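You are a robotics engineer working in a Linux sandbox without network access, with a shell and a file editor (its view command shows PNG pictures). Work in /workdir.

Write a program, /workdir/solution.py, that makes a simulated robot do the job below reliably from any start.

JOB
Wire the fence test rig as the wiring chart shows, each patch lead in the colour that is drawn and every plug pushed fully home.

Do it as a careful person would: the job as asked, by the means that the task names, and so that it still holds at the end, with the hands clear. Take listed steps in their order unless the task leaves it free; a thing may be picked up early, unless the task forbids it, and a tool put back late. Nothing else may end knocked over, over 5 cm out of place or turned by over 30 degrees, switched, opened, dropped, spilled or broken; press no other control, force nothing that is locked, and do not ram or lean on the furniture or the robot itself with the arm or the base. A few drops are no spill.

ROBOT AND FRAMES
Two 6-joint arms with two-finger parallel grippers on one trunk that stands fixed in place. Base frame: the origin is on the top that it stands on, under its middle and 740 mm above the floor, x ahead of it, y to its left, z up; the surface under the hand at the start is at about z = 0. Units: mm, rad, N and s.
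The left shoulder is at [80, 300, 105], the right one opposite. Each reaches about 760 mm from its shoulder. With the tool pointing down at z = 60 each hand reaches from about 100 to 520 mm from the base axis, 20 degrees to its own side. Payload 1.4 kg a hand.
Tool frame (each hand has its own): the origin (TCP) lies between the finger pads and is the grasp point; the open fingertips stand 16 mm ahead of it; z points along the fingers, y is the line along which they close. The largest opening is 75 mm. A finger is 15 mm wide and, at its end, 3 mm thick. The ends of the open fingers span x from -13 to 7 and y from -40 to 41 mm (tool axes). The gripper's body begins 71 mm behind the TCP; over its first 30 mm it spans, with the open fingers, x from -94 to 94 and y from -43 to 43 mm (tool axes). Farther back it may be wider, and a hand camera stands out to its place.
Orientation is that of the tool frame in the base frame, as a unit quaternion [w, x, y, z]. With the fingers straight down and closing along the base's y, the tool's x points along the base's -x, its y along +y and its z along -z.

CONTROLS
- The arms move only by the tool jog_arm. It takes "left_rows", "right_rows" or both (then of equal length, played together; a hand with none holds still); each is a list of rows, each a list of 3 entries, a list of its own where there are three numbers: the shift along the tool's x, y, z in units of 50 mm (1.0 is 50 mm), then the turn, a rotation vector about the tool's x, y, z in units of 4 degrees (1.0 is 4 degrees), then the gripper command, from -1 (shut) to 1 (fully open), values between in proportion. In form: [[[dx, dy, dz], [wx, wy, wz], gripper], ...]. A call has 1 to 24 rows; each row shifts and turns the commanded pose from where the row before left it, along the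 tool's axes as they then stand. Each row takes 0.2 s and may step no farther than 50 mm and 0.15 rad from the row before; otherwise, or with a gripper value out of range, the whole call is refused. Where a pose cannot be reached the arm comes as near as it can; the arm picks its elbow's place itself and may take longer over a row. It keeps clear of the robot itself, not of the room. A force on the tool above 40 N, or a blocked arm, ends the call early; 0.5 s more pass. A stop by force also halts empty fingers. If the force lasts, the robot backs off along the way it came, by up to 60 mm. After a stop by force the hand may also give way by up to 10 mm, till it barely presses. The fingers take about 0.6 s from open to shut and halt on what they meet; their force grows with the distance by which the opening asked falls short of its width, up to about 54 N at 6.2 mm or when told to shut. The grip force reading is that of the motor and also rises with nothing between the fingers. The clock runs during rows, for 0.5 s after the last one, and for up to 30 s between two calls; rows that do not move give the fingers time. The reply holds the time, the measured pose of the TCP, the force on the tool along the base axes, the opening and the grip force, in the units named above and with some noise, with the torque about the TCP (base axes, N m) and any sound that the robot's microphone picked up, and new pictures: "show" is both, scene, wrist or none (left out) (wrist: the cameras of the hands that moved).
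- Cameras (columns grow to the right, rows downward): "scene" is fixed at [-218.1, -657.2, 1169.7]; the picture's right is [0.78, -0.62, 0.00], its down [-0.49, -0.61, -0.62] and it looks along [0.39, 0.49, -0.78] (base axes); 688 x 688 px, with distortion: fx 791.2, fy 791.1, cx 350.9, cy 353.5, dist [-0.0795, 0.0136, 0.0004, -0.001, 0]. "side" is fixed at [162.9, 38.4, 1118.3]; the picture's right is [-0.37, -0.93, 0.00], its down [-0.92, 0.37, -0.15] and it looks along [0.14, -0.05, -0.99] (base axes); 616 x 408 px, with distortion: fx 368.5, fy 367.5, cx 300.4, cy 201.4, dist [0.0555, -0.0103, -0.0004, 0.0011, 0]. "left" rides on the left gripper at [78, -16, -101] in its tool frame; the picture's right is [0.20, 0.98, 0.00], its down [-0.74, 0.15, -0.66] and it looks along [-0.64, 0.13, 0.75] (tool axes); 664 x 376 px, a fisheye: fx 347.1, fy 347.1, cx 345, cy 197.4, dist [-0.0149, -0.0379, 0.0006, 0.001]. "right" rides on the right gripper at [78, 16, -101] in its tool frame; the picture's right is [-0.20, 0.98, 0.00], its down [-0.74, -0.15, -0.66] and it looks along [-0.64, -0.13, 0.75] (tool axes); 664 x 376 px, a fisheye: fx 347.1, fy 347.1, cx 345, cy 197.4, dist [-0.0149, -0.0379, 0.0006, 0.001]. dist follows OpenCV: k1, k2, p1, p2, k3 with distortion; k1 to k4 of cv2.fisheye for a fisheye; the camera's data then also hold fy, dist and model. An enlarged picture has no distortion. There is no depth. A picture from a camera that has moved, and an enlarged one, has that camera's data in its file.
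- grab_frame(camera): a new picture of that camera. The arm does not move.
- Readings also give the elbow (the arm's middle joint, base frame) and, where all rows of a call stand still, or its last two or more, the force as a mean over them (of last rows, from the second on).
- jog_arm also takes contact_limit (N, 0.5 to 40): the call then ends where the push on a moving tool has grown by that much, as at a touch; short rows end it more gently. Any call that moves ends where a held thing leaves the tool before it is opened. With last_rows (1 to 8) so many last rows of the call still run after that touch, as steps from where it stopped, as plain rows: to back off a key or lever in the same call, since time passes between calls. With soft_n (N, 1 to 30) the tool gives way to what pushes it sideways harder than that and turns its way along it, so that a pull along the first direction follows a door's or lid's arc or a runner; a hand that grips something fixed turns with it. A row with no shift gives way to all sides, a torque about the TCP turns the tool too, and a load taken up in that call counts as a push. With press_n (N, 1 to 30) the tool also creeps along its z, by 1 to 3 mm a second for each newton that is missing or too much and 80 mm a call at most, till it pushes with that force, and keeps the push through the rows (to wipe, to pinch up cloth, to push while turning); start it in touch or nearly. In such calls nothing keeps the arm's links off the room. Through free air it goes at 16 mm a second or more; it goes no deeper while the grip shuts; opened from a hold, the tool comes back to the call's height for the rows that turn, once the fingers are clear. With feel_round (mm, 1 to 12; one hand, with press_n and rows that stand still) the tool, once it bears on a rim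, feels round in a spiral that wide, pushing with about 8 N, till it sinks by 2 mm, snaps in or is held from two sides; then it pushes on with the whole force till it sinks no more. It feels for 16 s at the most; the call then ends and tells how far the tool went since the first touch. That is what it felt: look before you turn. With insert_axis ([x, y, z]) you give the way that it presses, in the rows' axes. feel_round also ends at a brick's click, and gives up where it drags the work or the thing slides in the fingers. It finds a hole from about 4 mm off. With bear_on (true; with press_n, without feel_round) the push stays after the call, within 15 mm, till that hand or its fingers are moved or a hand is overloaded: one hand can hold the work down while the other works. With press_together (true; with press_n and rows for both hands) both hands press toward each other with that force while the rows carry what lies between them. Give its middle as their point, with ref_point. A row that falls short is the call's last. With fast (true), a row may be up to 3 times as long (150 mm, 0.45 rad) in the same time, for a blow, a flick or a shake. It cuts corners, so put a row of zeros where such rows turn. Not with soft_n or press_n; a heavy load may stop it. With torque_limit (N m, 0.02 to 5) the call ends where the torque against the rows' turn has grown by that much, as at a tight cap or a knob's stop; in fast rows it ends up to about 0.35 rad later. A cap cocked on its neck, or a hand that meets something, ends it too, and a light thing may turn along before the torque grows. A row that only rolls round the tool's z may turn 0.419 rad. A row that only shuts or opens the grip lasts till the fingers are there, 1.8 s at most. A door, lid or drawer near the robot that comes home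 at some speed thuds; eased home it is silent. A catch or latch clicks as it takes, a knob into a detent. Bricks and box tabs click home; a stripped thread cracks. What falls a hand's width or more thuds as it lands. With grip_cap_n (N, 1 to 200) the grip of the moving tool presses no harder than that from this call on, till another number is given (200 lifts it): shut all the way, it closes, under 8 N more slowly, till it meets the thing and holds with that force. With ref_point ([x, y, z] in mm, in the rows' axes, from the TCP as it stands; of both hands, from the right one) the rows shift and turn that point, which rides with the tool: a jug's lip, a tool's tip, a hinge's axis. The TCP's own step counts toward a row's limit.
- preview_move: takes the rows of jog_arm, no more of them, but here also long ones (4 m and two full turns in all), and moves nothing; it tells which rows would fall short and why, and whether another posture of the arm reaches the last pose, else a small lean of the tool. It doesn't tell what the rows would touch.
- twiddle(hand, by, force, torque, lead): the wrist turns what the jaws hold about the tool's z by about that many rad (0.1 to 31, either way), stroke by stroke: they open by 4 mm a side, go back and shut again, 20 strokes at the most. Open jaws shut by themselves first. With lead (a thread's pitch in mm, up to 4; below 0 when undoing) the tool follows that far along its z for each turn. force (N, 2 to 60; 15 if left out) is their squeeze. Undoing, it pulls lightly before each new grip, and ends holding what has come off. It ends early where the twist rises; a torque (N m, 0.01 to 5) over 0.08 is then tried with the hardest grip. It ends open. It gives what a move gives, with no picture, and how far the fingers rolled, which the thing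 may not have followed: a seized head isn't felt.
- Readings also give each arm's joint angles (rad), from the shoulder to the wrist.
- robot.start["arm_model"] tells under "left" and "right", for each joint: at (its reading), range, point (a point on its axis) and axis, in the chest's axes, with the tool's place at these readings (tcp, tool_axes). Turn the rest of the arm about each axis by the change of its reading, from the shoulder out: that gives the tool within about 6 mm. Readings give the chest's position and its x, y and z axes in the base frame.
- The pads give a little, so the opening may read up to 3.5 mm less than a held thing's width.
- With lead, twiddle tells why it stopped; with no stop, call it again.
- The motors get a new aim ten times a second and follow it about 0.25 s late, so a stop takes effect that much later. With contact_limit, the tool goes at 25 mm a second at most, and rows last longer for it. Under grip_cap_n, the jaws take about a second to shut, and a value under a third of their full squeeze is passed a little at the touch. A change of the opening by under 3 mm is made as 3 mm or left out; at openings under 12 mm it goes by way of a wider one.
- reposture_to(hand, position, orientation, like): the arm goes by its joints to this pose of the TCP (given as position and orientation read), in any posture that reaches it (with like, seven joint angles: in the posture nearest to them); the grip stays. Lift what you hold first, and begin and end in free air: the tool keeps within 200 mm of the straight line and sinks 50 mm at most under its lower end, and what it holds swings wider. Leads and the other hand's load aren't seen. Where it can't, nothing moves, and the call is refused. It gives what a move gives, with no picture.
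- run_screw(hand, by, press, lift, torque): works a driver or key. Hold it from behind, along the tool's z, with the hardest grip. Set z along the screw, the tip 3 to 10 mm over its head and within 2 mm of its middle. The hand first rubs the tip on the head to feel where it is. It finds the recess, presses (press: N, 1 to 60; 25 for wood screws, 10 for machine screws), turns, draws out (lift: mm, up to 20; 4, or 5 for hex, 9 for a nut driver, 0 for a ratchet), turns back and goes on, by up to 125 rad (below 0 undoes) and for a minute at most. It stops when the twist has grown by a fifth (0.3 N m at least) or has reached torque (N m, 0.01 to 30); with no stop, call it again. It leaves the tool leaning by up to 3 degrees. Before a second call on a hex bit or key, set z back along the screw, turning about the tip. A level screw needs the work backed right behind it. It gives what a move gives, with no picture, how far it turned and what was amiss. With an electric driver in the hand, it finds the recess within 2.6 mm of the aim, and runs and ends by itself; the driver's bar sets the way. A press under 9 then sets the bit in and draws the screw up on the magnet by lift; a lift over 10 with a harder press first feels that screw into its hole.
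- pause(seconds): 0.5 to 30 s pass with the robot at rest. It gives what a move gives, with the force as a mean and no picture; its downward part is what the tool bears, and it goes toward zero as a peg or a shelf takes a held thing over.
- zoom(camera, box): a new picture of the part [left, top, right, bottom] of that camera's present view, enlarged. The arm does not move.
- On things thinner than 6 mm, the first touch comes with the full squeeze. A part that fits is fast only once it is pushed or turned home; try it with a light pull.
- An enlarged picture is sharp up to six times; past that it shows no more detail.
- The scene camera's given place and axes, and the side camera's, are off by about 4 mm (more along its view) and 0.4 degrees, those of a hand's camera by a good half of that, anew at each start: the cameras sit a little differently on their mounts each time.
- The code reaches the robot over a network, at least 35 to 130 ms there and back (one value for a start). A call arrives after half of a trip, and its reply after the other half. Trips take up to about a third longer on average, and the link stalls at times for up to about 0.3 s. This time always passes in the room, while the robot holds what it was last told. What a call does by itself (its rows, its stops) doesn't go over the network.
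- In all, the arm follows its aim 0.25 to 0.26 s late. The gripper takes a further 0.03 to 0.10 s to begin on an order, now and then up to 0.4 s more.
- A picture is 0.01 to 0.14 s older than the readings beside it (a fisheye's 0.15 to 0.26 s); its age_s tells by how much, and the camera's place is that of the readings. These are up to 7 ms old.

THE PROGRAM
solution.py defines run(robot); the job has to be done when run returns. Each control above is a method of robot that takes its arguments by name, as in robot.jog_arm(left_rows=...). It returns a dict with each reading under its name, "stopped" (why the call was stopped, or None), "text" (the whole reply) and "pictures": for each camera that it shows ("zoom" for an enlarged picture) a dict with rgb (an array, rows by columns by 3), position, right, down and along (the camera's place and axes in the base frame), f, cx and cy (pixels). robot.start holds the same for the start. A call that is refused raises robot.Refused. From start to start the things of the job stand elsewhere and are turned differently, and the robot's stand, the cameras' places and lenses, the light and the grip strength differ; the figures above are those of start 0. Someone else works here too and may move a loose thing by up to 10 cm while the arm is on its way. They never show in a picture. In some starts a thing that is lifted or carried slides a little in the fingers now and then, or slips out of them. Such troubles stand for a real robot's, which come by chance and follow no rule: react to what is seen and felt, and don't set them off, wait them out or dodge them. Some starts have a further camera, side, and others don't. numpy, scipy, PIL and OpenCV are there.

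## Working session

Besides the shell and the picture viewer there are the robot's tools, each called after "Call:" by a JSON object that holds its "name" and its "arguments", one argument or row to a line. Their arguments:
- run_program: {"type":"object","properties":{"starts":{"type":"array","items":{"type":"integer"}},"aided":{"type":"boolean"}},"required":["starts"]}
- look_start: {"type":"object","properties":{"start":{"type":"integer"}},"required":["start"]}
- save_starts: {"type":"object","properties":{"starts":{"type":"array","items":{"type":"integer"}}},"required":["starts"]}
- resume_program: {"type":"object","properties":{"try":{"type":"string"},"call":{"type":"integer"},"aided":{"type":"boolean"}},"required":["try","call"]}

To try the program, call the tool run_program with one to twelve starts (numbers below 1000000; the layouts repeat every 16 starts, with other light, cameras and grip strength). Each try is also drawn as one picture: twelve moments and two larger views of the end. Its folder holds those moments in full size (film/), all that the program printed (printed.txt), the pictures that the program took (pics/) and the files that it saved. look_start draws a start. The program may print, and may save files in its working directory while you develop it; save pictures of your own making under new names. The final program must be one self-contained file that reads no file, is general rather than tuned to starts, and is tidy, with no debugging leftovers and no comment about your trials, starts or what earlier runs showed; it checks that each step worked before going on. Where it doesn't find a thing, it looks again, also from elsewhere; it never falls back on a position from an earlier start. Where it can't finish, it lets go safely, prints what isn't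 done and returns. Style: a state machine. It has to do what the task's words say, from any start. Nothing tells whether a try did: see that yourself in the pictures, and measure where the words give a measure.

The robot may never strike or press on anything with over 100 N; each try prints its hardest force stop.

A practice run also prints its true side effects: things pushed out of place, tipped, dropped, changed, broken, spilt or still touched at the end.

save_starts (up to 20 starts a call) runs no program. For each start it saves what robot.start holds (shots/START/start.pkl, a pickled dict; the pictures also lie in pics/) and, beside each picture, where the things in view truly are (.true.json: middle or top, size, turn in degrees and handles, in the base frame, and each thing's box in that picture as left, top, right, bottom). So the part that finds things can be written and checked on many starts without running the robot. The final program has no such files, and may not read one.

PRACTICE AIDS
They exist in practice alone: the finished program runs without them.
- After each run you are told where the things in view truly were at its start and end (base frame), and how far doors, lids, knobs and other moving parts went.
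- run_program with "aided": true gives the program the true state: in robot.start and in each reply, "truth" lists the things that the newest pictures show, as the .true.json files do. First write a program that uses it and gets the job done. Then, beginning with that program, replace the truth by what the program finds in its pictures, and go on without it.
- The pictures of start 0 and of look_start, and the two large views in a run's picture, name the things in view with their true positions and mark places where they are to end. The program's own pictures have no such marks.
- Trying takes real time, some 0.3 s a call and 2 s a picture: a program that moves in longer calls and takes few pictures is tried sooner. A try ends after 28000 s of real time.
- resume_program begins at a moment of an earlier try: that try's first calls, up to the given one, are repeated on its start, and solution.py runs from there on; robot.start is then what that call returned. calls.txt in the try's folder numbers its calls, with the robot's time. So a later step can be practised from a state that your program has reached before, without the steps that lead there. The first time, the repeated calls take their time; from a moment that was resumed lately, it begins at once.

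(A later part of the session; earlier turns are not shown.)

```bash
cd /workdir; cat src/m1_geom.py src/m3_bench.py
```

```text
"""Wires the fence test rig with the two arms, guided by the hand cameras.

The arms calibrate themselves on the rig's sockets. Then, lead by lead: map the bench, trace the
cables to pair the plugs, pick up a plug, measure how it sits in the fingers, find the socket's
hole with a light touch, push until it snaps home and check it. Units: mm, rad, N.
"""
import dataclasses
import enum
import itertools
import math

import cv2
import numpy as np
from scipy.spatial import ConvexHull, cKDTree
from scipy.spatial.transform import Rotation

HANDS = ('left', 'right')
UP = np.array([0., 0., 1.])


# ---------------------------------------------------------------- geometry

def unit(v):
    v = np.asarray(v, float)
    return v / (np.linalg.norm(v, axis=-1, keepdims=True) + 1e-12)


def wrap(angle):
    return (angle + math.pi) % (2 * math.pi) - math.pi


def skew(a):
    return np.array([[0., -a[2], a[1]], [a[2], 0., -a[0]], [-a[1], a[0], 0.]])


def turn(vector):
    """Rotation matrix of a rotation vector."""
    angle = math.sqrt(vector[0] ** 2 + vector[1] ** 2 + vector[2] ** 2)
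    if angle < 1e-12:
        return np.eye(3)
    k = skew(vector) / angle
    return np.eye(3) + math.sin(angle) * k + (1 - math.cos(angle)) * k @ k


def turn_vector(matrix):
    return Rotation.from_matrix(matrix).as_rotvec()


def level(heading):
    """Level unit vector with that heading."""
    return np.array([math.cos(heading), math.sin(heading), 0.])


def tool_axes(heading, tilt):
    """Tool orientation with the fingers tilted from straight down toward that heading."""
    return turn(UP * heading) @ turn([0., -tilt, 0.]) @ np.diag([-1., 1., -1.])


def beyond(points, shape):
    """How far points lie outside a shape's convex hull (negative: inside), seen from above."""
    sides = ConvexHull(shape[:, :2], qhull_options='QJ').equations
    return (points[..., :2] @ sides[:, :2].T + sides[:, 2]).max(-1)


def sample(image, pixels, border=0.):
    """Bilinear look-up at pixels of shape (..., 2)."""
    flat = np.nan_to_num(pixels.reshape(-1, 2), nan=-1e4).astype(np.float32)
    count = len(flat)
    padded = np.zeros((-(-count // 512) * 512, 2), np.float32)
    padded[:count] = np.clip(flat, -1e4, 1e4)
    out = cv2.remap(image, padded.reshape(-1, 512, 2), None, cv2.INTER_LINEAR,
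                    borderMode=cv2.BORDER_CONSTANT, borderValue=(border,) * 4)
    return out.reshape((-1,) + image.shape[2:])[:count].reshape(pixels.shape[:-1] + image.shape[2:])


def blur(image, sigma):
    return cv2.GaussianBlur(image, (0, 0), sigma)


class Chain:
    """Kinematics of one arm, over its six moving joints."""
    MOVING = [0, 1, 3, 4, 5, 6]

    def __init__(self, start, hand):
        model, chest = start['arm_model'][hand], np.array(start['chest position'], float)
        self.home = np.array(model['at'], float)[self.MOVING]
        self.limits = np.array(model['range'], float)[self.MOVING]
        self.points = np.array(model['point'], float)[self.MOVING] + chest
        self.axes = unit(np.array(model['axis'], float)[self.MOVING])
        self.tcp = np.array(model['tcp'], float) + chest
        self.tool = Rotation.from_matrix(np.array(model['tool_axes'], float).T).as_matrix()

    def links(self, q):
        """TCP, tool axes, and each joint's axis and a point on it."""
        rot, shift, axes, points = np.eye(3), np.zeros(3), [], []
        for axis, point, angle in zip(self.axes, self.points, q - self.home):
            axes.append(rot @ axis)
            points.append(rot @ point + shift)
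            step = turn(axis * angle)
            shift = shift + rot @ (point - step @ point)
            rot = rot @ step
        return rot @ self.tcp + shift, rot @ self.tool, np.array(axes), np.array(points)

    def pose(self, q):
        return self.links(q)[:2]

    def jacobian(self, q, offset=(0., 0., 0.)):
        """Shift (rows 0-2) and turn (rows 3-5) per joint, of a point given in the tool frame."""
        tcp, rot, axes, points = self.links(q)
        return np.vstack([np.cross(axes, tcp + rot @ offset - points).T, axes.T])

    def solve(self, position, rot, guess):
        """Joint angles for a pose, and their least distance to a limit (negative: out of reach)."""
        q, weight = np.array(guess, float), np.array([1., 1., 1., 200., 200., 200.])
        for _ in range(30):
            tcp, now, axes, points = self.links(q)
            error = np.r_[position - tcp, turn_vector(rot @ now.T)] * weight
            if np.linalg.norm(error) < 0.02:
                break
            jac = np.vstack([np.cross(axes, tcp - points).T, axes.T]) * weight[:, None]
            step = np.linalg.solve(jac.T @ jac + 25 * np.eye(6), jac.T @ error)
            q += step * min(1., 0.5 / np.abs(step).max())
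        return q, self.margin(q) if np.linalg.norm(error) < 0.5 else -1.

    def margin(self, q):
        return min((q - self.limits[:, 0]).min(), (self.limits[:, 1] - q).min())


class View:
    """A hand camera's picture. `origin` and `axes` (columns: right, down, along) are its true pose."""

    def __init__(self, picture, hand, postures, opening):
        self.image = np.asarray(picture['rgb'])
        self.size = np.array(self.image.shape[1::-1])
        self.hand, self.postures, self.joints, self.opening = hand, postures, postures[hand], opening
        self.focal = np.array([picture['f'], picture.get('fy', picture['f'])], float)
        self.centre = np.array([picture['cx'], picture['cy']], float) - 0.5
        self.fisheye = np.array(picture['dist'], float) if picture.get('model') == 'fisheye' else None
        self.origin = self.axes = self.tcp = self.tool = None

    @property
    def rgb(self):
        return self.image.astype(np.float32)

    def _bend(self, angle):
        k, t = self.fisheye, angle * angle
        return angle * (1 + t * (k[0] + t * (k[1] + t * (k[2] + t * k[3]))))

    def pixels(self, points):
        """Pixels of base-frame points; NaN behind the camera or past the lens's edge."""
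        local = (np.asarray(points, float) - self.origin) @ self.axes
        radius = np.hypot(local[..., 0], local[..., 1]) + 1e-9
        angle = np.arctan2(radius, local[..., 2])
        reach = np.tan(np.minimum(angle, 1.4)) if self.fisheye is None else self._bend(angle)
        reach = np.where(angle < 1.02, reach, np.nan)
        return local[..., :2] * (reach / radius)[..., None] * self.focal + self.centre

    def local_rays(self, pixels):
        """Unit rays in the camera's own axes."""
        plane = (np.asarray(pixels, float) - self.centre) / self.focal
        radius = np.linalg.norm(plane, axis=-1) + 1e-9
        angle = np.arctan(radius)
        if self.fisheye is not None:
            for _ in range(8):
                angle = angle + radius - self._bend(angle)
        return np.concatenate([plane * (np.sin(angle) / radius)[..., None], np.cos(angle)[..., None]], -1)

    def at_height(self, pixels, height):
        """Where the pixels' rays meet a level plane."""
        rays = self.local_rays(pixels) @ self.axes.T
        return self.origin + rays * ((height - self.origin[2]) / np.minimum(rays[..., 2], -0.02))[..., None]

    def shows(self, points, margin=0.):
        pixels = np.nan_to_num(self.pixels(points), nan=-1e4)
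        return ((pixels >= margin) & (pixels <= self.size - 1 - margin)).all(-1)

    def hidden_by_hand(self, margin=0.004):
        """Mask of the picture's part that the camera's own gripper covers (margin in rad)."""
        mask = np.zeros(self.image.shape[:2], np.uint8)
        half = self.opening / 2
        parts = [np.vstack([box_corners((x0, x1), (side * half, side * (half + thick)), (z,))
                            for z, x0, x1, thick in FINGER[k:k + 2]]) for side in (-1, 1) for k in range(3)]
        parts.append(box_corners((-94., 22.), (-max(half + 22, 34), max(half + 22, 34)), (-101., -69.)))
        for part in parts:
            local = (self.tcp + part @ self.tool.T - self.origin) @ self.axes
            flat = local[:, :2] / np.maximum(local[:, 2:], 5.)
            hull = cv2.convexHull(flat.astype(np.float32))[:, 0]
            steps = np.linspace(0, 1, 24, endpoint=False)[None, :, None]
            line = (hull[:, None] * (1 - steps) + np.roll(hull, -1, 0)[:, None] * steps).reshape(-1, 2)
            if self.fisheye is not None:
                radius = np.linalg.norm(line, axis=1, keepdims=True) + 1e-9
                line = line / radius * self._bend(np.minimum(np.arctan(radius), 1.3))
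            cv2.fillPoly(mask, [np.round(line * self.focal + self.centre).astype(np.int32)], 1)
        grow = 2 * round(margin * self.focal[0]) + 1
        return cv2.dilate(mask, cv2.getStructuringElement(cv2.MORPH_ELLIPSE, (grow, grow))) > 0


# ---------------------------------------------------------------- the hand's shape (tool frame)

FINGERTIP = np.array([6.5, 0., 15.3])  # the lowest point of the shut fingers, as their camera sees it
FINGER = np.array([  # sections of one finger: z, x from, x to, thickness
    [15., -13., 7., 2.5], [0., -22., 9., 4.], [-56., -64., 19., 21.], [-71., -94., 21., 21.]])


def box_corners(*sides):
    return np.array(list(itertools.product(*sides)), float)


def hand_cloud(opening):
    """Points all over the hand: its fingers (first), the gripper's body, its motor and the camera."""
    def block(*spans):
        return box_corners(*[np.linspace(low, high, math.ceil((high - low) / 16) + 1) for low, high in spans])

    half, fingers = opening / 2, []
    for z in np.linspace(15., -71., 12):
        front, back, thick = [np.interp(-z, -FINGER[:, 0], FINGER[:, k]) for k in (1, 2, 3)]
        fingers.append(box_corners(np.linspace(front, back, 4), (-half - thick, half + thick), (z,)))
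    wide = max(44., half + 22.)
    return np.vstack(fingers + [block((-94., 22.), (-wide, wide), (-101., -71.)),
                                block((-72., -8.), (-32., 32.), (-190., -101.)),
                                block((74., 101.), (-31., 31.), (-123., -96.))])


# ---------------------------------------------------------------- the bench and the leads on it

COLOURS = ('red', 'black', 'green', 'yellow')
PLUG_RADIUS, BODY_HALF, PIN_END, RELIEF_END = 7.5, 13.5, 28.5, 21.5  # from the middle of the plug's body
REST_HEIGHT = 6.9  # of a plug's axis when it lies on the bench
CABLE_LENGTH = 353.


@dataclasses.dataclass(eq=False)
class Plug:
    """A plug's pose: the middle of its body, and axes whose first one points along the pin."""
    colour: str
    position: np.ndarray
    axes: np.ndarray
    score: float = 0.

    @property
    def heading(self):
        return math.atan2(self.axes[1, 0], self.axes[0, 0])

    def at(self, along):
        return self.position + along * self.axes[:, 0]

    def around(self, along, across):
        """A level grid of points about the plug."""
        return self.position + box_corners(along, across, (0.,)) @ turn(UP * self.heading).T

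    def into(self, origin, axes):
        return Plug(self.colour, (self.position - origin) @ axes, axes.T @ self.axes, self.score)

    def out_of(self, origin, axes):
        return Plug(self.colour, origin + axes @ self.position, axes @ self.axes, self.score)


def arm_capsules(calibration, hand, q):
    """An arm as capsules (end, end, radius): pedestal, upper arm, forearm, wrist, gripper, fingers, camera."""
    tcp, tool, _, points = calibration.links(hand, q)
    return [(points[0] * [1, 1, 0], points[1], 55.), (points[1], points[2], 50.), (points[2], points[3], 48.),
            (points[3], points[5], 55.), (points[5], tcp + tool @ [-35, 0, -70], 75.),
            (tcp + tool @ [-35, 0, -70], tcp, 45.), (tcp + tool @ [-20, 0, -115], tcp + tool @ [90, 0, -110], 35.)]


FOOT = np.array([65., 128., 42.])  # half sizes and height of the room that an arm's foot takes
POLE = [(0 * UP, 25 * UP, 55.), (0 * UP, 1200 * UP, 22.)]  # capsules: the foot and the shaft of the robot's mast


def segment_gap(a0, a1, b0, b1):
    """Least distance between segments (broadcasts over leading axes)."""
    u, v, w = a1 - a0, b1 - b0, a0 - b0
    uu, uv, vv, uw, vw = [(p * q).sum(-1) for p, q in ((u, u), (u, v), (v, v), (u, w), (v, w))]
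    s = np.clip((uv * vw - vv * uw) / np.maximum(uu * vv - uv * uv, 1e-6), 0, 1)
    t = np.clip((uv * s + vw) / np.maximum(vv, 1e-6), 0, 1)
    s = np.clip((uv * t - uw) / np.maximum(uu, 1e-6), 0, 1)
    return np.linalg.norm(w + s[..., None] * u - t[..., None] * v, axis=-1)


def likeness(rgb):
    """How much each pixel looks like each colour of lead, from 0 to 1; rgb is 1 for the bare bench."""
    tints = colour_maps(rgb * 140.)
    maps = {colour: np.clip((tint - 0.2) / 0.6, 0, 1) for colour, tint in tints.items()}
    maps['red'] = maps['red'] * (1 - np.clip(tints['yellow'] - 0.4, 0, 1))
    maps['black'] = np.clip((0.74 - rgb.max(-1)) / 0.26, 0, 1) * (1 - np.maximum.reduce(list(maps.values())))
    return maps


class Bench:
    """The bench from above at 1 mm a cell, pieced together from views; the robot is at the bottom."""
    FAR, LEFT, SHAPE, HEIGHT = 730., 688., (672, 1408), 5.
    COARSE = 16

    def __init__(self, calibration, filled):
        self.calibration, self.filled = calibration, filled
        self.rgb = np.ones(self.SHAPE + (3,), np.float32)
        self.quality = np.zeros(self.SHAPE, np.float32)
        self.maps, self.sighted = likeness(self.rgb), []
        depth, along = calibration.rig.to_rig(self.grid(self.COARSE))[..., 0], calibration.rig.along(self.grid(self.COARSE))
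        self.interest = np.where((depth > -250) & (depth < 0) & (along > -160) & (along < 830), 1., 0.4 * (depth < 70))

    @classmethod
    def cell(cls, points):
        return np.stack([cls.LEFT - points[..., 1], cls.FAR - points[..., 0]], -1)

    @classmethod
    def place(cls, rows, columns):
        return np.stack([cls.FAR - rows, cls.LEFT - columns, np.full(rows.shape, cls.HEIGHT)], -1)

    @classmethod
    def grid(cls, step):
        return cls.place(*np.mgrid[:cls.SHAPE[0] // step, :cls.SHAPE[1] // step] * step + (step - 1) / 2)

    def in_zone(self, points):
        """Whether points lie on the bench, before the boxes or beside them."""
        depth, along = self.calibration.rig.to_rig(points)[..., 0], self.calibration.rig.along(points)
        return (along > -BENCH[1, 1]) & (along < -BENCH[0, 1]) & (depth < np.where((along < -30) | (along > 715), BENCH[1, 0], -2))

    def out_of_sight(self, view, points):
        """Whether a box, a seated plug or an arm stands between a view and these points."""
        rig = self.calibration.rig
        blocked = sample(view.hidden_by_hand(0.012).astype(np.float32), view.pixels(points), 1.) > 0
        origin = rig.to_rig(view.origin)
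        rays = rig.to_rig(points) - origin + 1e-9
        for low, high in obstacles(self.filled):
            near, far = (low - 2 - origin) / rays, (high + 2 - origin) / rays
            blocked |= np.minimum(near, far).max(-1) < np.minimum(np.maximum(near, far).min(-1), 1.)
        for hand in HANDS:
            capsules = arm_capsules(self.calibration, hand, view.postures[hand])
            foot = capsules[0][0]
            blocked |= (np.abs(points - foot)[..., :2] < [48, 112]).all(-1)
            for a, b, radius in capsules[:3] + POLE[:1] if hand == view.hand else capsules:
                blocked |= segment_gap(view.origin, points, a, b) < radius
        return blocked

    def worth(self, view, step):
        """How well a view shows each cell of a coarser grid: 0 where hidden, more for near and steep."""
        points = self.grid(step)
        rays = points - view.origin
        distance = np.linalg.norm(rays, axis=-1)
        steepness = -rays[..., 2] / distance
        shown = (steepness > 0.45) & view.shows(points, 4) & self.in_zone(points)
        shown[shown] = ~self.out_of_sight(view, points[shown])
        return np.where(shown, steepness ** 2 * 300. / distance, 0.).astype(np.float32)

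    def add(self, view, steepness):
        """Takes in a view: the plugs that it shows at least that steeply, and its pixels where they are the best."""
        quality = cv2.resize(self.worth(view, 4), self.SHAPE[::-1], interpolation=cv2.INTER_NEAREST)
        valid = cv2.erode((quality > 0).astype(np.uint8), np.ones((3, 3), np.uint8))
        if valid.sum() < 5000:
            return
        rgb, (rows, columns) = np.ones_like(self.rgb), np.nonzero(valid)
        seen = sample(view.rgb, view.pixels(self.place(rows, columns)))
        rgb[rows, columns] = seen / np.median(seen, 0)
        grey = cv2.resize(rgb.min(-1) * valid, None, fx=0.25, fy=0.25, interpolation=cv2.INTER_AREA)
        light = cv2.morphologyEx(grey, cv2.MORPH_CLOSE, np.ones((11, 11), np.uint8))
        light = blur(light, 1.5) / np.maximum(blur((light > 0).astype(np.float32), 1.5), 0.01)
        rgb /= np.maximum(cv2.resize(light, self.SHAPE[::-1]), 0.45)[..., None]
        rgb[valid == 0] = 1.
        inside = np.minimum(cv2.distanceTransform(valid, cv2.DIST_L2, 3), 25.) / 25.
        quality = blur(quality, 3.) * inside
        for colour, image in likeness(rgb).items():
            for plug in self.detect(colour, image):
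                whole = (sample(valid, self.cell(plug.around(np.arange(-27, 14, 4), (-4, 0, 4)))) > 0).mean() > 0.85
                if whole and unit(view.origin - plug.position)[2] > steepness:
                    self.sighted.append((float(sample(quality, self.cell(plug.position))), plug))
        better = quality > self.quality
        self.rgb[better], self.quality[better] = rgb[better], quality[better]
        self.maps = likeness(self.rgb)

    def forget(self, shape=None, margin=0.):
        """Drops what is known of the bench round a shape, or of all of it."""
        def stale(points):
            return np.full(points.shape[:-1], True) if shape is None else beyond(points, shape) < margin

        cells = cv2.resize(stale(self.grid(4)).astype(np.uint8), self.SHAPE[::-1], interpolation=cv2.INTER_NEAREST) > 0
        self.rgb[cells], self.quality[cells] = 1., 0.
        self.sighted = [(quality, plug) for quality, plug in self.sighted if not stale(plug.position)]
        self.maps = likeness(self.rgb)

    def correct(self, plug):
        """Puts a plug that was measured from close by in the place of its sightings."""
        self.sighted = [(1., Plug(plug.colour, plug.position, turn(UP * plug.heading), 1.4))] + [
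            entry for entry in self.sighted if entry[1].colour != plug.colour
            or (np.abs((entry[1].position - plug.position) @ plug.axes)[:2] > [34, 13]).any()]

    def expect(self, shape):
        """Marks a shape as worth a close look."""
        self.interest[beyond(self.grid(self.COARSE), shape) < 45] = 1.

    def value(self, colour, points):
        return sample(self.maps[colour], self.cell(points))

    def clutter(self, points):
        """1 where a lead lies, 0 on the bare bench, in between where unseen."""
        unseen = sample(self.quality, self.cell(points)) == 0
        return np.maximum.reduce([self.value(colour, points) for colour in COLOURS] + [0.4 * unseen])

    @classmethod
    def detect(cls, colour, image):
        """The plugs in a map of one colour."""
        parts = [(box_corners(np.arange(-11, 12, 2), (-5, -2.5, 0, 2.5, 5)), 1.),  # body
                 (box_corners(np.arange(-28, -15, 2), (-1.5, 0, 1.5)), 0.35),  # strain relief and cable
                 (box_corners(np.arange(-10, 11, 4), (-12, 12)), -0.3),  # beside the body
                 (box_corners((-21, -19, 19, 21), (-7, 7)), -0.3),  # off its corners
                 (box_corners((19, 21, 23, 26, 29, 32, 35), (-3, 0, 3)), -0.25)]  # round the bare pin
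        thick = cv2.distanceTransform((blur(image, 1.) > 0.5).astype(np.uint8), cv2.DIST_L2, 5)
        rows, columns = np.nonzero((thick[::2, ::2] > 4.2) & (cv2.dilate(thick, np.ones((31, 31)))[::2, ::2] < 17))
        if not len(rows):
            return []
        places = np.stack([cls.FAR - 2. * rows, cls.LEFT - 2. * columns], 1)
        headings = np.radians(np.arange(0, 360, 7.5))
        spin = np.array([turn(UP * heading)[:2, :2].T for heading in headings])

        def rate(at):
            return sum(weight * sample(image, cls.cell(at[:, None, None] + part @ spin)).mean(-1)
                       for part, weight in parts)

        scores = np.vstack([rate(places[k:k + 200]) for k in range(0, len(places), 200)])
        found = []
        while scores.max() > 0.8 and len(found) < 16:
            index, way = np.unravel_index(scores.argmax(), scores.shape)
            near = (np.linalg.norm(places - places[index], axis=1) < 5)[:, None] & (
                np.abs(wrap(headings - headings[way])) < 0.3)
            weights = np.exp((scores - scores.max()) / 0.02) * near
            heading = np.angle((weights.sum(0) * np.exp(1j * headings)).sum())
            middle = weights.sum(1) @ places / weights.sum()
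            found.append(Plug(colour, np.r_[middle, REST_HEIGHT], turn(UP * heading), float(scores.max())))
            local = (places - middle) @ spin[way].T
            scores[(np.abs(local[:, 0]) < 34) & (np.abs(local[:, 1]) < 11)] = 0
        return found

    def plugs(self, colour):
        """The loose plugs of one colour, each as its best view showed it."""
        found = []
        for quality, plug in sorted(self.sighted, key=lambda entry: -entry[1].score - 0.3 * entry[0]):
            outdone = quality < 0.65 * sample(self.quality, self.cell(plug.position)) and plug.score < 1.2
            if plug.colour == colour and not outdone and not any(
                    (np.abs((plug.position - other.position) @ other.axes)[:2] < [34, 13]).all() for other in found):
                found.append(plug)
        return found

    def trace(self, colour, start, heading, goals, step=5., beam=400):
        """Follows a cable from a point. Gives (cost, path) or None for each goal: (point, heading, looseness)."""
        others = np.maximum.reduce([self.maps[c] for c in COLOURS if c != colour])
        width = cv2.distanceTransform((self.maps[colour] > 0.5).astype(np.uint8), cv2.DIST_L2, 3)
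        price = 1 - np.clip(blur(self.maps[colour], 1.) * 1.25, 0, 1) + 0.04 * np.clip(width - 4, 0, 5)
        price = np.minimum(price, 1 - 0.65 * cv2.dilate(others, np.ones((3, 3))))
        price = np.where(self.quality > 0, price, 0.3).astype(np.float32) * 2.5
        bends = np.radians([-24, -16, -10, -5, 0, 5, 10, 16, 24])
        paths, angle, bend = np.array(start, float)[None, None, :2], np.array([heading]), np.zeros(1)
        cost, results = np.zeros(1), [None] * len(goals)
        for count in range(1, int(1.2 * CABLE_LENGTH / step)):
            parent, choice = np.divmod(np.arange(len(cost) * len(bends)), len(bends))
            angle, smooth = angle[parent] + bends[choice], bend[parent]
            move = step * np.stack([np.cos(angle), np.sin(angle)], 1)
            ends = paths[parent, -1] + move
            cost = (cost[parent] + 2. * bends[choice] ** 2 + 4. * (bends[choice] - smooth) ** 2
                    + (sample(price, self.cell(ends), 1.) + sample(price, self.cell(ends - move / 2), 1.)) / 2)
            order = np.argsort(cost)
            state = np.round(np.c_[ends / 3., angle / 0.2]).astype(np.int64)[order] @ [1 << 24, 1 << 12, 1]
            keep = order[np.sort(np.unique(state, return_index=True)[1])[:beam]]
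            paths = np.concatenate([paths[parent[keep]], ends[keep, None]], 1)
            angle, cost, bend = angle[keep], cost[keep], (0.6 * smooth + 0.4 * bends[choice])[keep]
            for index, (point, arrival, looseness) in enumerate(goals):
                gap = np.linalg.norm(paths[:, -1] - point[:2], axis=1) / looseness
                misses = (gap / 4) ** 2 + (wrap(angle - arrival) / 0.4) ** 2 / looseness
                total = cost + misses + ((count * step - CABLE_LENGTH) / 22) ** 2 / looseness
                best = total.argmin()
                if gap[best] < 14 and (results[index] is None or total[best] < results[index][0]):
                    results[index] = (float(total[best]), paths[best])
        return results
```

```bash
cd /workdir; cat src/m2_rig.py
```

```text
# ---------------------------------------------------------------- the rig

SOCKET_HEIGHT, DISC_RADIUS = 35., 8.9
SOCKETS = {  # name: (distance along the row from its left end, colour of the disc)
    'SOLAR +': (0., 'red'), 'SOLAR -': (34., 'black'),
    'BATTERY +': (110., 'red'), 'BATTERY -': (144., 'black'),
    'PV +': (222., 'red'), 'PV -': (256., 'black'), 'BAT +': (290., 'red'), 'BAT -': (324., 'black'),
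    'OUT +': (358., 'red'), 'OUT -': (392., 'black'),
    'ENERGISER -': (471., 'black'), 'ENERGISER +': (505., 'red'),
    'ENERGISER EARTH': (539., 'green'), 'ENERGISER FENCE': (573., 'yellow'),
    'METER FENCE': (650., 'yellow'), 'METER EARTH': (684., 'green')}
CHART = [  # the wiring chart: left socket, right socket, colour of the lead
    ('SOLAR +', 'PV +', 'red'), ('SOLAR -', 'PV -', 'black'),
    ('BATTERY +', 'BAT +', 'red'), ('BATTERY -', 'BAT -', 'black'),
    ('OUT +', 'ENERGISER +', 'red'), ('OUT -', 'ENERGISER -', 'black'),
    ('ENERGISER EARTH', 'METER EARTH', 'green'), ('ENERGISER FENCE', 'METER FENCE', 'yellow')]
BOXES = np.array([  # rig frame (x into the fronts, y to the left, z up): low corner, high corner
    [[0, -59, 0], [75, 25, 74]], [[0, -171, 0], [75, -83, 98]], [[0, -419, 0], [75, -195, 84]],
    [[0, -601, 0], [75, -443, 110]], [[0, -709, 0], [75, -625, 94]],
    [[40, -72, 60], [75, 38, 215]],  # the solar panel
    [[95, -720, 0], [200, 40, 500]]], float)  # the chart's board
BENCH = np.array([[-510., -915.], [280., 250.]])  # the part of the bench's top that is safe to use, likewise


class Rig:
    """Pose of the row of boxes: the origin lies on the bench under its leftmost socket."""

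    def __init__(self, x, y, heading):
        self.origin, self.heading = np.array([x, y, 0.]), heading
        self.axes = turn(UP * heading)

    def to_base(self, points):
        return np.asarray(points, float) @ self.axes.T + self.origin

    def to_rig(self, points):
        return (np.asarray(points, float) - self.origin) @ self.axes

    def socket(self, name):
        return self.to_base([0., -SOCKETS[name][0], SOCKET_HEIGHT])

    def along(self, point):
        """How far to the right of the leftmost socket a point lies."""
        return -self.to_rig(point)[..., 1]


def obstacles(filled):
    """The boxes and the plugs in those sockets, as low and high corners in the rig's frame."""
    plugs = [[[-38., -SOCKETS[name][0] - 7.5, SOCKET_HEIGHT - 7.5], [0., -SOCKETS[name][0] + 7.5, SOCKET_HEIGHT + 7.5]]
             for name in filled]
    return np.concatenate([BOXES, np.reshape(plugs, (-1, 2, 3))])


def colour_maps(rgb):
    """How red, green and yellow each pixel is: above 1 for the full colour, about 0 for grey."""
    r, g, b = np.moveaxis(rgb, -1, 0)
    total = r + g + b + 30.
    return {'red': (r - np.maximum(g, b) - 2 * np.maximum(g - b, 0)) / total / 0.2,
            'green': (g - np.maximum(r, b)) / total / 0.09,
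            'yellow': (np.minimum(r, g) - b) / total / 0.2}


def controller_discs(origin, rays):
    """Where the controller's three evenly spaced red discs must lie to be seen along these rays."""
    points = rays * np.abs(np.linalg.svd((rays * [[1], [-2], [1]]).T)[2][-1])[:, None]
    return origin + points * (SOCKETS['OUT +'][0] - SOCKETS['PV +'][0]) / np.linalg.norm(points[2] - points[0])


def find_controller(view):
    """The controller's three red discs, known by their blue surround and level row: [(name, pixel)]."""
    red, discs = colour_maps(view.rgb)['red'], []
    blue = (view.rgb[..., 2] - view.rgb[..., 0]) / (view.rgb.sum(-1) + 30.) > 0.12
    _, _, stats, middles = cv2.connectedComponentsWithStats((red > 0.35).astype(np.uint8))
    around = np.array([[math.cos(a), math.sin(a)] for a in np.linspace(0, 2 * math.pi, 16, endpoint=False)])
    for (_, _, width, height, area), middle in zip(stats[1:], middles[1:]):
        if (area > max(15, 0.45 * width * height) and max(width, height) < 2.5 * min(width, height)
                and sample(blue.astype(np.float32), middle + around * [width, height] * 0.8).mean() > 0.7):
            discs.append(middle)
    for pixels in itertools.combinations(sorted(discs, key=lambda pixel: -pixel[0]), 3):
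        a, b, c = controller_discs(view.origin, view.local_rays(pixels) @ view.axes.T)
        if np.linalg.norm((a + c) / 2 - b) < 3 and abs(b[2] - SOCKET_HEIGHT) < 110 and unit(a - c)[1] > 0.85:
            return list(zip(('PV +', 'BAT +', 'OUT +'), pixels))
    return []


def face_pixels(view, rig, flat):
    """Pixels of points (y, z of the rig) on the boxes' fronts."""
    return view.pixels(rig.to_base(np.concatenate([np.zeros(flat.shape[:-1] + (1,)), flat], -1)))


def locate_disc(view, rig, name, reach):
    """Pixel of an empty socket's middle, within reach of where it is expected, by its symmetry; or None."""
    middle, step = np.array([-SOCKETS[name][0], SOCKET_HEIGHT]), 0.25
    line = np.arange(-reach - 14, reach + 14.01, step)
    patch = blur(sample(view.rgb, face_pixels(view, rig, middle + np.stack(np.meshgrid(line, line), -1))), 1.5)
    angles = np.linspace(0, 2 * math.pi, 24, endpoint=False)
    polar = np.arange(0.8, 11.7, 0.7)[:, None, None] * np.stack([np.cos(angles), np.sin(angles)], 1)

    def rings(shifts):
        return sample(patch, (shifts[..., None, None, :] + polar - line[0]) / step)

    def roundness(values):
        values = values - values.mean((-3, -2), keepdims=True)
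        return (values.mean(-2) ** 2).mean((-2, -1)) / ((values ** 2).mean((-3, -2, -1)) + 2.)

    grid = np.arange(-reach, reach + 0.01, 1.)
    shifts = np.stack(np.meshgrid(grid, grid), -1).reshape(-1, 2)
    shift = shifts[roundness(rings(shifts)).argmax()]
    for _ in range(4):
        values = rings(shift + np.array([[0, 0], [step, 0], [-step, 0], [0, step], [0, -step]]))
        odd = values - np.roll(values, 12, 2)
        odd = (odd - odd.mean(1, keepdims=True)).reshape(5, -1)
        slope = np.stack([odd[1] - odd[2], odd[3] - odd[4]], 1) / (2 * step)
        shift = shift - np.clip(np.linalg.solve(slope.T @ slope + np.eye(2), slope.T @ odd[0]), -0.7, 0.7)
    values = rings(shift)
    tints = {colour: tint.mean() for colour, tint in colour_maps(values[5:9]).items()}
    seen = max(tints, key=tints.get) if max(tints.values()) > 0.3 else 'black'
    if roundness(values) < 0.72 or seen != SOCKETS[name][1]:
        return None
    return face_pixels(view, rig, middle + shift)


def measure_sockets(view, rig, reach, filled=()):
    """The empty sockets that show whole and large enough: [(name, pixel)]."""
    found, hidden = [], view.hidden_by_hand().astype(np.float32)
    for name in SOCKETS:
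        ray = rig.socket(name) - view.origin
        grain = np.linalg.norm(ray) / view.focal[0] / max(unit(ray) @ rig.axes[:, 0], 0.01)
        outline = view.pixels(rig.socket(name) + box_corners((0,), (-9, 0, 9), (-9, 0, 9)) @ rig.axes.T)
        if name not in filled and grain < 2.2 and sample(hidden, outline, 1.).max() == 0:
            found.append((name, locate_disc(view, rig, name, reach)))
    return [(name, pixel) for name, pixel in found if pixel is not None]


def rim_points(view, rig, name, shift, reach, hidden):
    """Edge points between a socket's disc and its white outline, on spokes from the presumed middle.

    Returns each spoke's direction (y, z of the rig) and how far outside the nominal radius the edge lies.
    """
    angles = np.linspace(0, 2 * math.pi, 60, endpoint=False)
    spokes = np.stack([np.cos(angles), np.sin(angles)], 1)
    middle = np.array([-SOCKETS[name][0], SOCKET_HEIGHT]) + shift
    grain = np.linalg.norm(rig.socket(name) - view.origin) / view.focal[0]
    step = max(0.06, grain / 3)
    radii = np.arange(-reach - 3 * step, reach + 3.01 * step, step)
    flat = middle + spokes[:, None] * (DISC_RADIUS + radii)[None, :, None]
    pixels = view.pixels(rig.to_base(np.concatenate([np.zeros(flat.shape[:2] + (1,)), flat], -1)))
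    white = sample(view.rgb.min(-1), pixels)
    free = sample(hidden.astype(np.float32), pixels, 1.).max(1) == 0
    slope = cv2.GaussianBlur(np.gradient(white, axis=1), (5, 1), 1.)
    best = slope[:, 2:-2].argmax(1) + 2
    rows = np.arange(len(best))
    before, peak, after = slope[rows, best - 1], slope[rows, best], slope[rows, best + 1]
    offset = radii[best] + step * 0.5 * (before - after) / np.minimum(before - 2 * peak + after, -1e-6)
    good = free & (peak >= before) & (peak >= after) & (peak * max(grain, 0.2) / step > 4.)
    return spokes[good], offset[good]


def fit_rim(spokes, offsets, tolerance, free_radius):
    """Robust shift of a circle (and change of its radius) from edge offsets; also the inlier mask."""
    design = np.c_[spokes, np.ones(len(spokes))]
    damping = np.diag([1e-3, 1e-3, 1e-3 if free_radius else 30.])
    picks = np.random.default_rng(0).integers(len(spokes), size=(80, 3))
    trials = np.linalg.solve(design[picks].transpose(0, 2, 1) @ design[picks] + damping,
                             design[picks].transpose(0, 2, 1) @ offsets[picks][..., None])[..., 0]
    solution = trials[(np.abs(trials @ design.T - offsets) < tolerance).sum(1).argmax()]
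    for _ in range(3):
        inliers = np.abs(design @ solution - offsets) < tolerance
        solution = np.linalg.solve(design[inliers].T @ design[inliers] + damping, design[inliers].T @ offsets[inliers])
    return solution, inliers


def find_fingertip(views, side):
    """An open finger's outer corner, dark in all these views: its tool-frame place and camera ray; or None."""
    step, corner = 0.2, FINGERTIP + [0., side * (views[0].opening / 2 + 1.9), 0.]
    out, ahead = np.meshgrid(np.arange(-16, 16, step), np.arange(-26, 12, step))
    plane = corner + np.stack([0 * out, side * out, ahead], -1)
    patches = [np.log(sample(view.rgb.max(-1), view.pixels(view.tcp + plane @ view.tool.T)) + 20.) for view in views]
    patch = blur(np.max(patches, 0).astype(np.float32), 1.2)
    outline = np.array([(0.19 * back, -back, 1., 0.19) for back in np.linspace(1., 13., 16)]
                       + [(across, -0.2, 0., 1.) for across in np.linspace(-1.7, -0.6, 8)])
    shifts = box_corners(np.arange(-9, 9, step), np.arange(-10, 10, step))[:, None]
    outside, inside = [sample(patch, (shifts + outline[:, :2] + way * outline[:, 2:] + [16, 26]) / step)
                       for way in (0.4, -0.4)]
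    contrast = np.tanh((outside - inside) / 0.6).mean(1)
    if contrast.max() < 0.4:
        return None
    view, shift = views[0], shifts[contrast.argmax(), 0]
    return corner, unit(view.tcp + view.tool @ (corner + [0., side * shift[0], shift[1]]) - view.origin) @ view.axes


class Calibration:
    """Estimates the errors of the arms' kinematics, the cameras' mounts and the rig's pose.

    Per arm: 6 joint zeros, 3 sags, the camera's shift and turn in the tool frame, the hand's length.
    Last come the rig's x, y and heading.
    """
    ARM = 16
    SPREAD = np.array(([0.035] * 6 + [0.004] * 3 + [2.2] * 3 + [0.003] * 3 + [4.]) * 2 + [100., 100., 0.03])
    PLAY = np.array([0.0022, 0.0014, 0.001, 0.0024, 0.0018, 0.0024])  # of each joint, from view to view

    def __init__(self, start):
        self.chains = {hand: Chain(start, hand) for hand in HANDS}
        self.mounts = {}
        for hand in HANDS:
            picture, rot = start['pictures'][hand], orientation(start, hand)
            axes = np.array([picture['right'], picture['down'], picture['along']], float).T
            self.mounts[hand] = (rot.T @ (np.array(picture['position']) - start[hand + '_position']),
                                 Rotation.from_matrix(rot.T @ axes).as_matrix())
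        self.values, self.prior = np.zeros_like(self.SPREAD), np.zeros_like(self.SPREAD)
        self.sightings, self.fingertips, self.rig = {}, [], None

    def _part(self, hand):
        return slice(self.ARM * HANDS.index(hand), self.ARM * (HANDS.index(hand) + 1))

    def _levers(self, hand, q):
        """Gravity's lever about the three pitch joints, of order 1."""
        tcp, _, axes, points = self.chains[hand].links(q)
        weights = np.array([0.3 * points[2] + 0.5 * points[3] + 0.2 * tcp, 0.7 * points[3] + 0.3 * tcp,
                            0.5 * points[5] + 0.5 * tcp]) - points[1:4]
        return (weights[:, 0] * axes[1:4, 1] - weights[:, 1] * axes[1:4, 0]) / [250., 250., 100.]

    def error(self, hand, q):
        """True minus read joint angles."""
        values = self.values[self._part(hand)]
        return values[:6] + np.r_[0., values[6:9] * self._levers(hand, q), 0., 0.]

    def links(self, hand, q):
        """True TCP, tool axes, joint axes and points on them, at these readings."""
        tcp, tool, axes, points = self.chains[hand].links(q + self.error(hand, q))
        return tcp + tool[:, 2] * self.values[self._part(hand)][15], tool, axes, points

    def tool_pose(self, hand, q):
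        return self.links(hand, q)[:2]

    def joints_for(self, hand, position, rot, guess):
        """Readings at which the tool truly has that pose, and their margin to the joints' limits."""
        true, margin = self.chains[hand].solve(position - rot[:, 2] * self.values[self._part(hand)][15], rot, guess)
        read = true - self.error(hand, true)
        return read, min(margin, self.chains[hand].margin(read))

    def mount(self, hand):
        values, (origin, axes) = self.values[self._part(hand)], self.mounts[hand]
        return origin + values[9:12], turn(values[12:15]) @ axes

    def place(self, view, play=0.):
        """Gives a view its true pose."""
        origin, axes = self.mount(view.hand)
        view.tcp, view.tool = self.tool_pose(view.hand, view.joints + play)
        view.origin, view.axes = view.tcp + view.tool @ origin, view.tool @ axes
        return view

    @staticmethod
    def _sighting(view, sockets):
        return [name for name, _ in sockets], view.local_rays([pixel for _, pixel in sockets])

    def note(self, view, sockets):
        if sockets:
            self.sightings[view] = self._sighting(view, sockets)

    def guess_rig(self):
        """First pose of the rig, from the sightings of the controller."""
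        middle = np.mean([controller_discs(view.origin, rays @ view.axes.T)[1]
                          for view, (_, rays) in self.sightings.items()], 0)
        self.values[-3:] = self.prior[-3:] = [middle[0], middle[1] + SOCKETS['BAT +'][0], 0.]
        self.rig = Rig(*self.values[-3:])

    @staticmethod
    def _ray_terms(origin, axes, points, rays):
        """Angular residuals of measured rays, and their change per shift and turn of the camera."""
        offsets = points - origin
        distance, rays = np.linalg.norm(offsets, axis=1), rays @ axes.T
        first = unit(np.cross(rays, axes[:, 1]))
        across = np.stack([first, np.cross(rays, first)], 1)
        residual = np.einsum('nij,nj->ni', across, unit(offsets)).ravel()
        slope = np.concatenate([-across / distance[:, None, None], np.cross(across, rays[:, None])], 2)
        return residual, slope.reshape(-1, 6)

    def _view_terms(self, view, names, rays):
        self.place(view)
        points = np.array([self.rig.socket(name) for name in names])
        residual, slope = self._ray_terms(view.origin, view.axes, points, rays)
        _, _, axes, pivots = self.links(view.hand, view.joints)
        joints = slope @ np.vstack([np.cross(axes, view.origin - pivots).T, axes.T])
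        shifts, jac = slope[:, :3] @ view.tool, np.zeros((len(residual), len(self.values)))
        jac[:, self._part(view.hand)] = np.c_[joints, joints[:, 1:4] * self._levers(view.hand, view.joints),
                                              shifts, slope[:, 3:] @ view.tool, shifts[:, 2]]
        swing = np.repeat(np.cross(UP, points - self.rig.origin), 2, 0)
        jac[:, -3:] = -np.c_[slope[:, :2], (slope[:, :3] * swing).sum(1)]
        return residual, jac, joints * self.PLAY

    @staticmethod
    def _weight(view, residual, scatter, noise):
        """Weight matrix of a view's residuals: the joints' play is shared, and strays count less."""
        variance, shared = np.full(len(residual), (noise / view.focal[0]) ** 2 + 1e-4 ** 2), scatter @ scatter.T
        own = (variance * np.linalg.solve(shared * 400 + np.diag(variance), residual)).reshape(-1, 2)
        weight = np.linalg.inv(shared + np.diag(variance + np.repeat((own ** 2).sum(1), 2) / 2))
        return weight / max(1., residual @ weight @ residual / (3. * len(residual)))

    def refine(self, view, sockets):
        """Takes the joints' play out of one view's pose, by the sockets that it shows."""
        if len(sockets) > 1:
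            residual, _, scatter = self._view_terms(view, *self._sighting(view, sockets))
            play = self.PLAY * (scatter.T @ self._weight(view, residual, scatter, 0.3) @ residual)
            self.place(view, -play)

    def solve(self, noise=0.15, rounds=6):
        """Robust least squares over all sightings (noise in pixels). Returns their median misfit in rad."""
        for _ in range(rounds):
            normal = np.diag(self.SPREAD ** -2.)
            gradient, misfits = normal @ (self.values - self.prior), []
            for view, (names, rays) in self.sightings.items():
                residual, jac, scatter = self._view_terms(view, names, rays)
                weight = self._weight(view, residual, scatter, noise)
                normal, gradient = normal + jac.T @ weight @ jac, gradient + jac.T @ weight @ residual
                misfits += list(np.linalg.norm(residual.reshape(-1, 2), axis=1))
            for hand, corner, ray in self.fingertips:
                residual, slope = self._ray_terms(*self.mount(hand), corner[None], ray[None])
                jac = np.zeros((2, len(self.values)))
                jac[:, self._part(hand)][:, 9:15] = slope / 0.001
                normal, gradient = normal + jac.T @ jac, gradient + jac.T @ residual / 0.001
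            self.values -= np.linalg.solve(normal, gradient)
            self.rig = Rig(*self.values[-3:])
        for view in self.sightings:
            self.place(view)
        return float(np.median(misfits))


def orientation(reply, hand):
    w, x, y, z = reply[hand + '_orientation']
    return Rotation.from_quat([x, y, z, w]).as_matrix()


def read_joints(reply, hand, chain):
    """The joint readings, refined by the finer reading of the TCP's position."""
    q = np.array(reply[hand + '_joint angles'], float)[Chain.MOVING]
    jac = chain.jacobian(q)[:3]
    gap = np.array(reply[hand + '_position']) - chain.pose(q)[0]
    return q + jac.T @ np.linalg.solve(jac @ jac.T + 1e4 * np.eye(3), gap)
```

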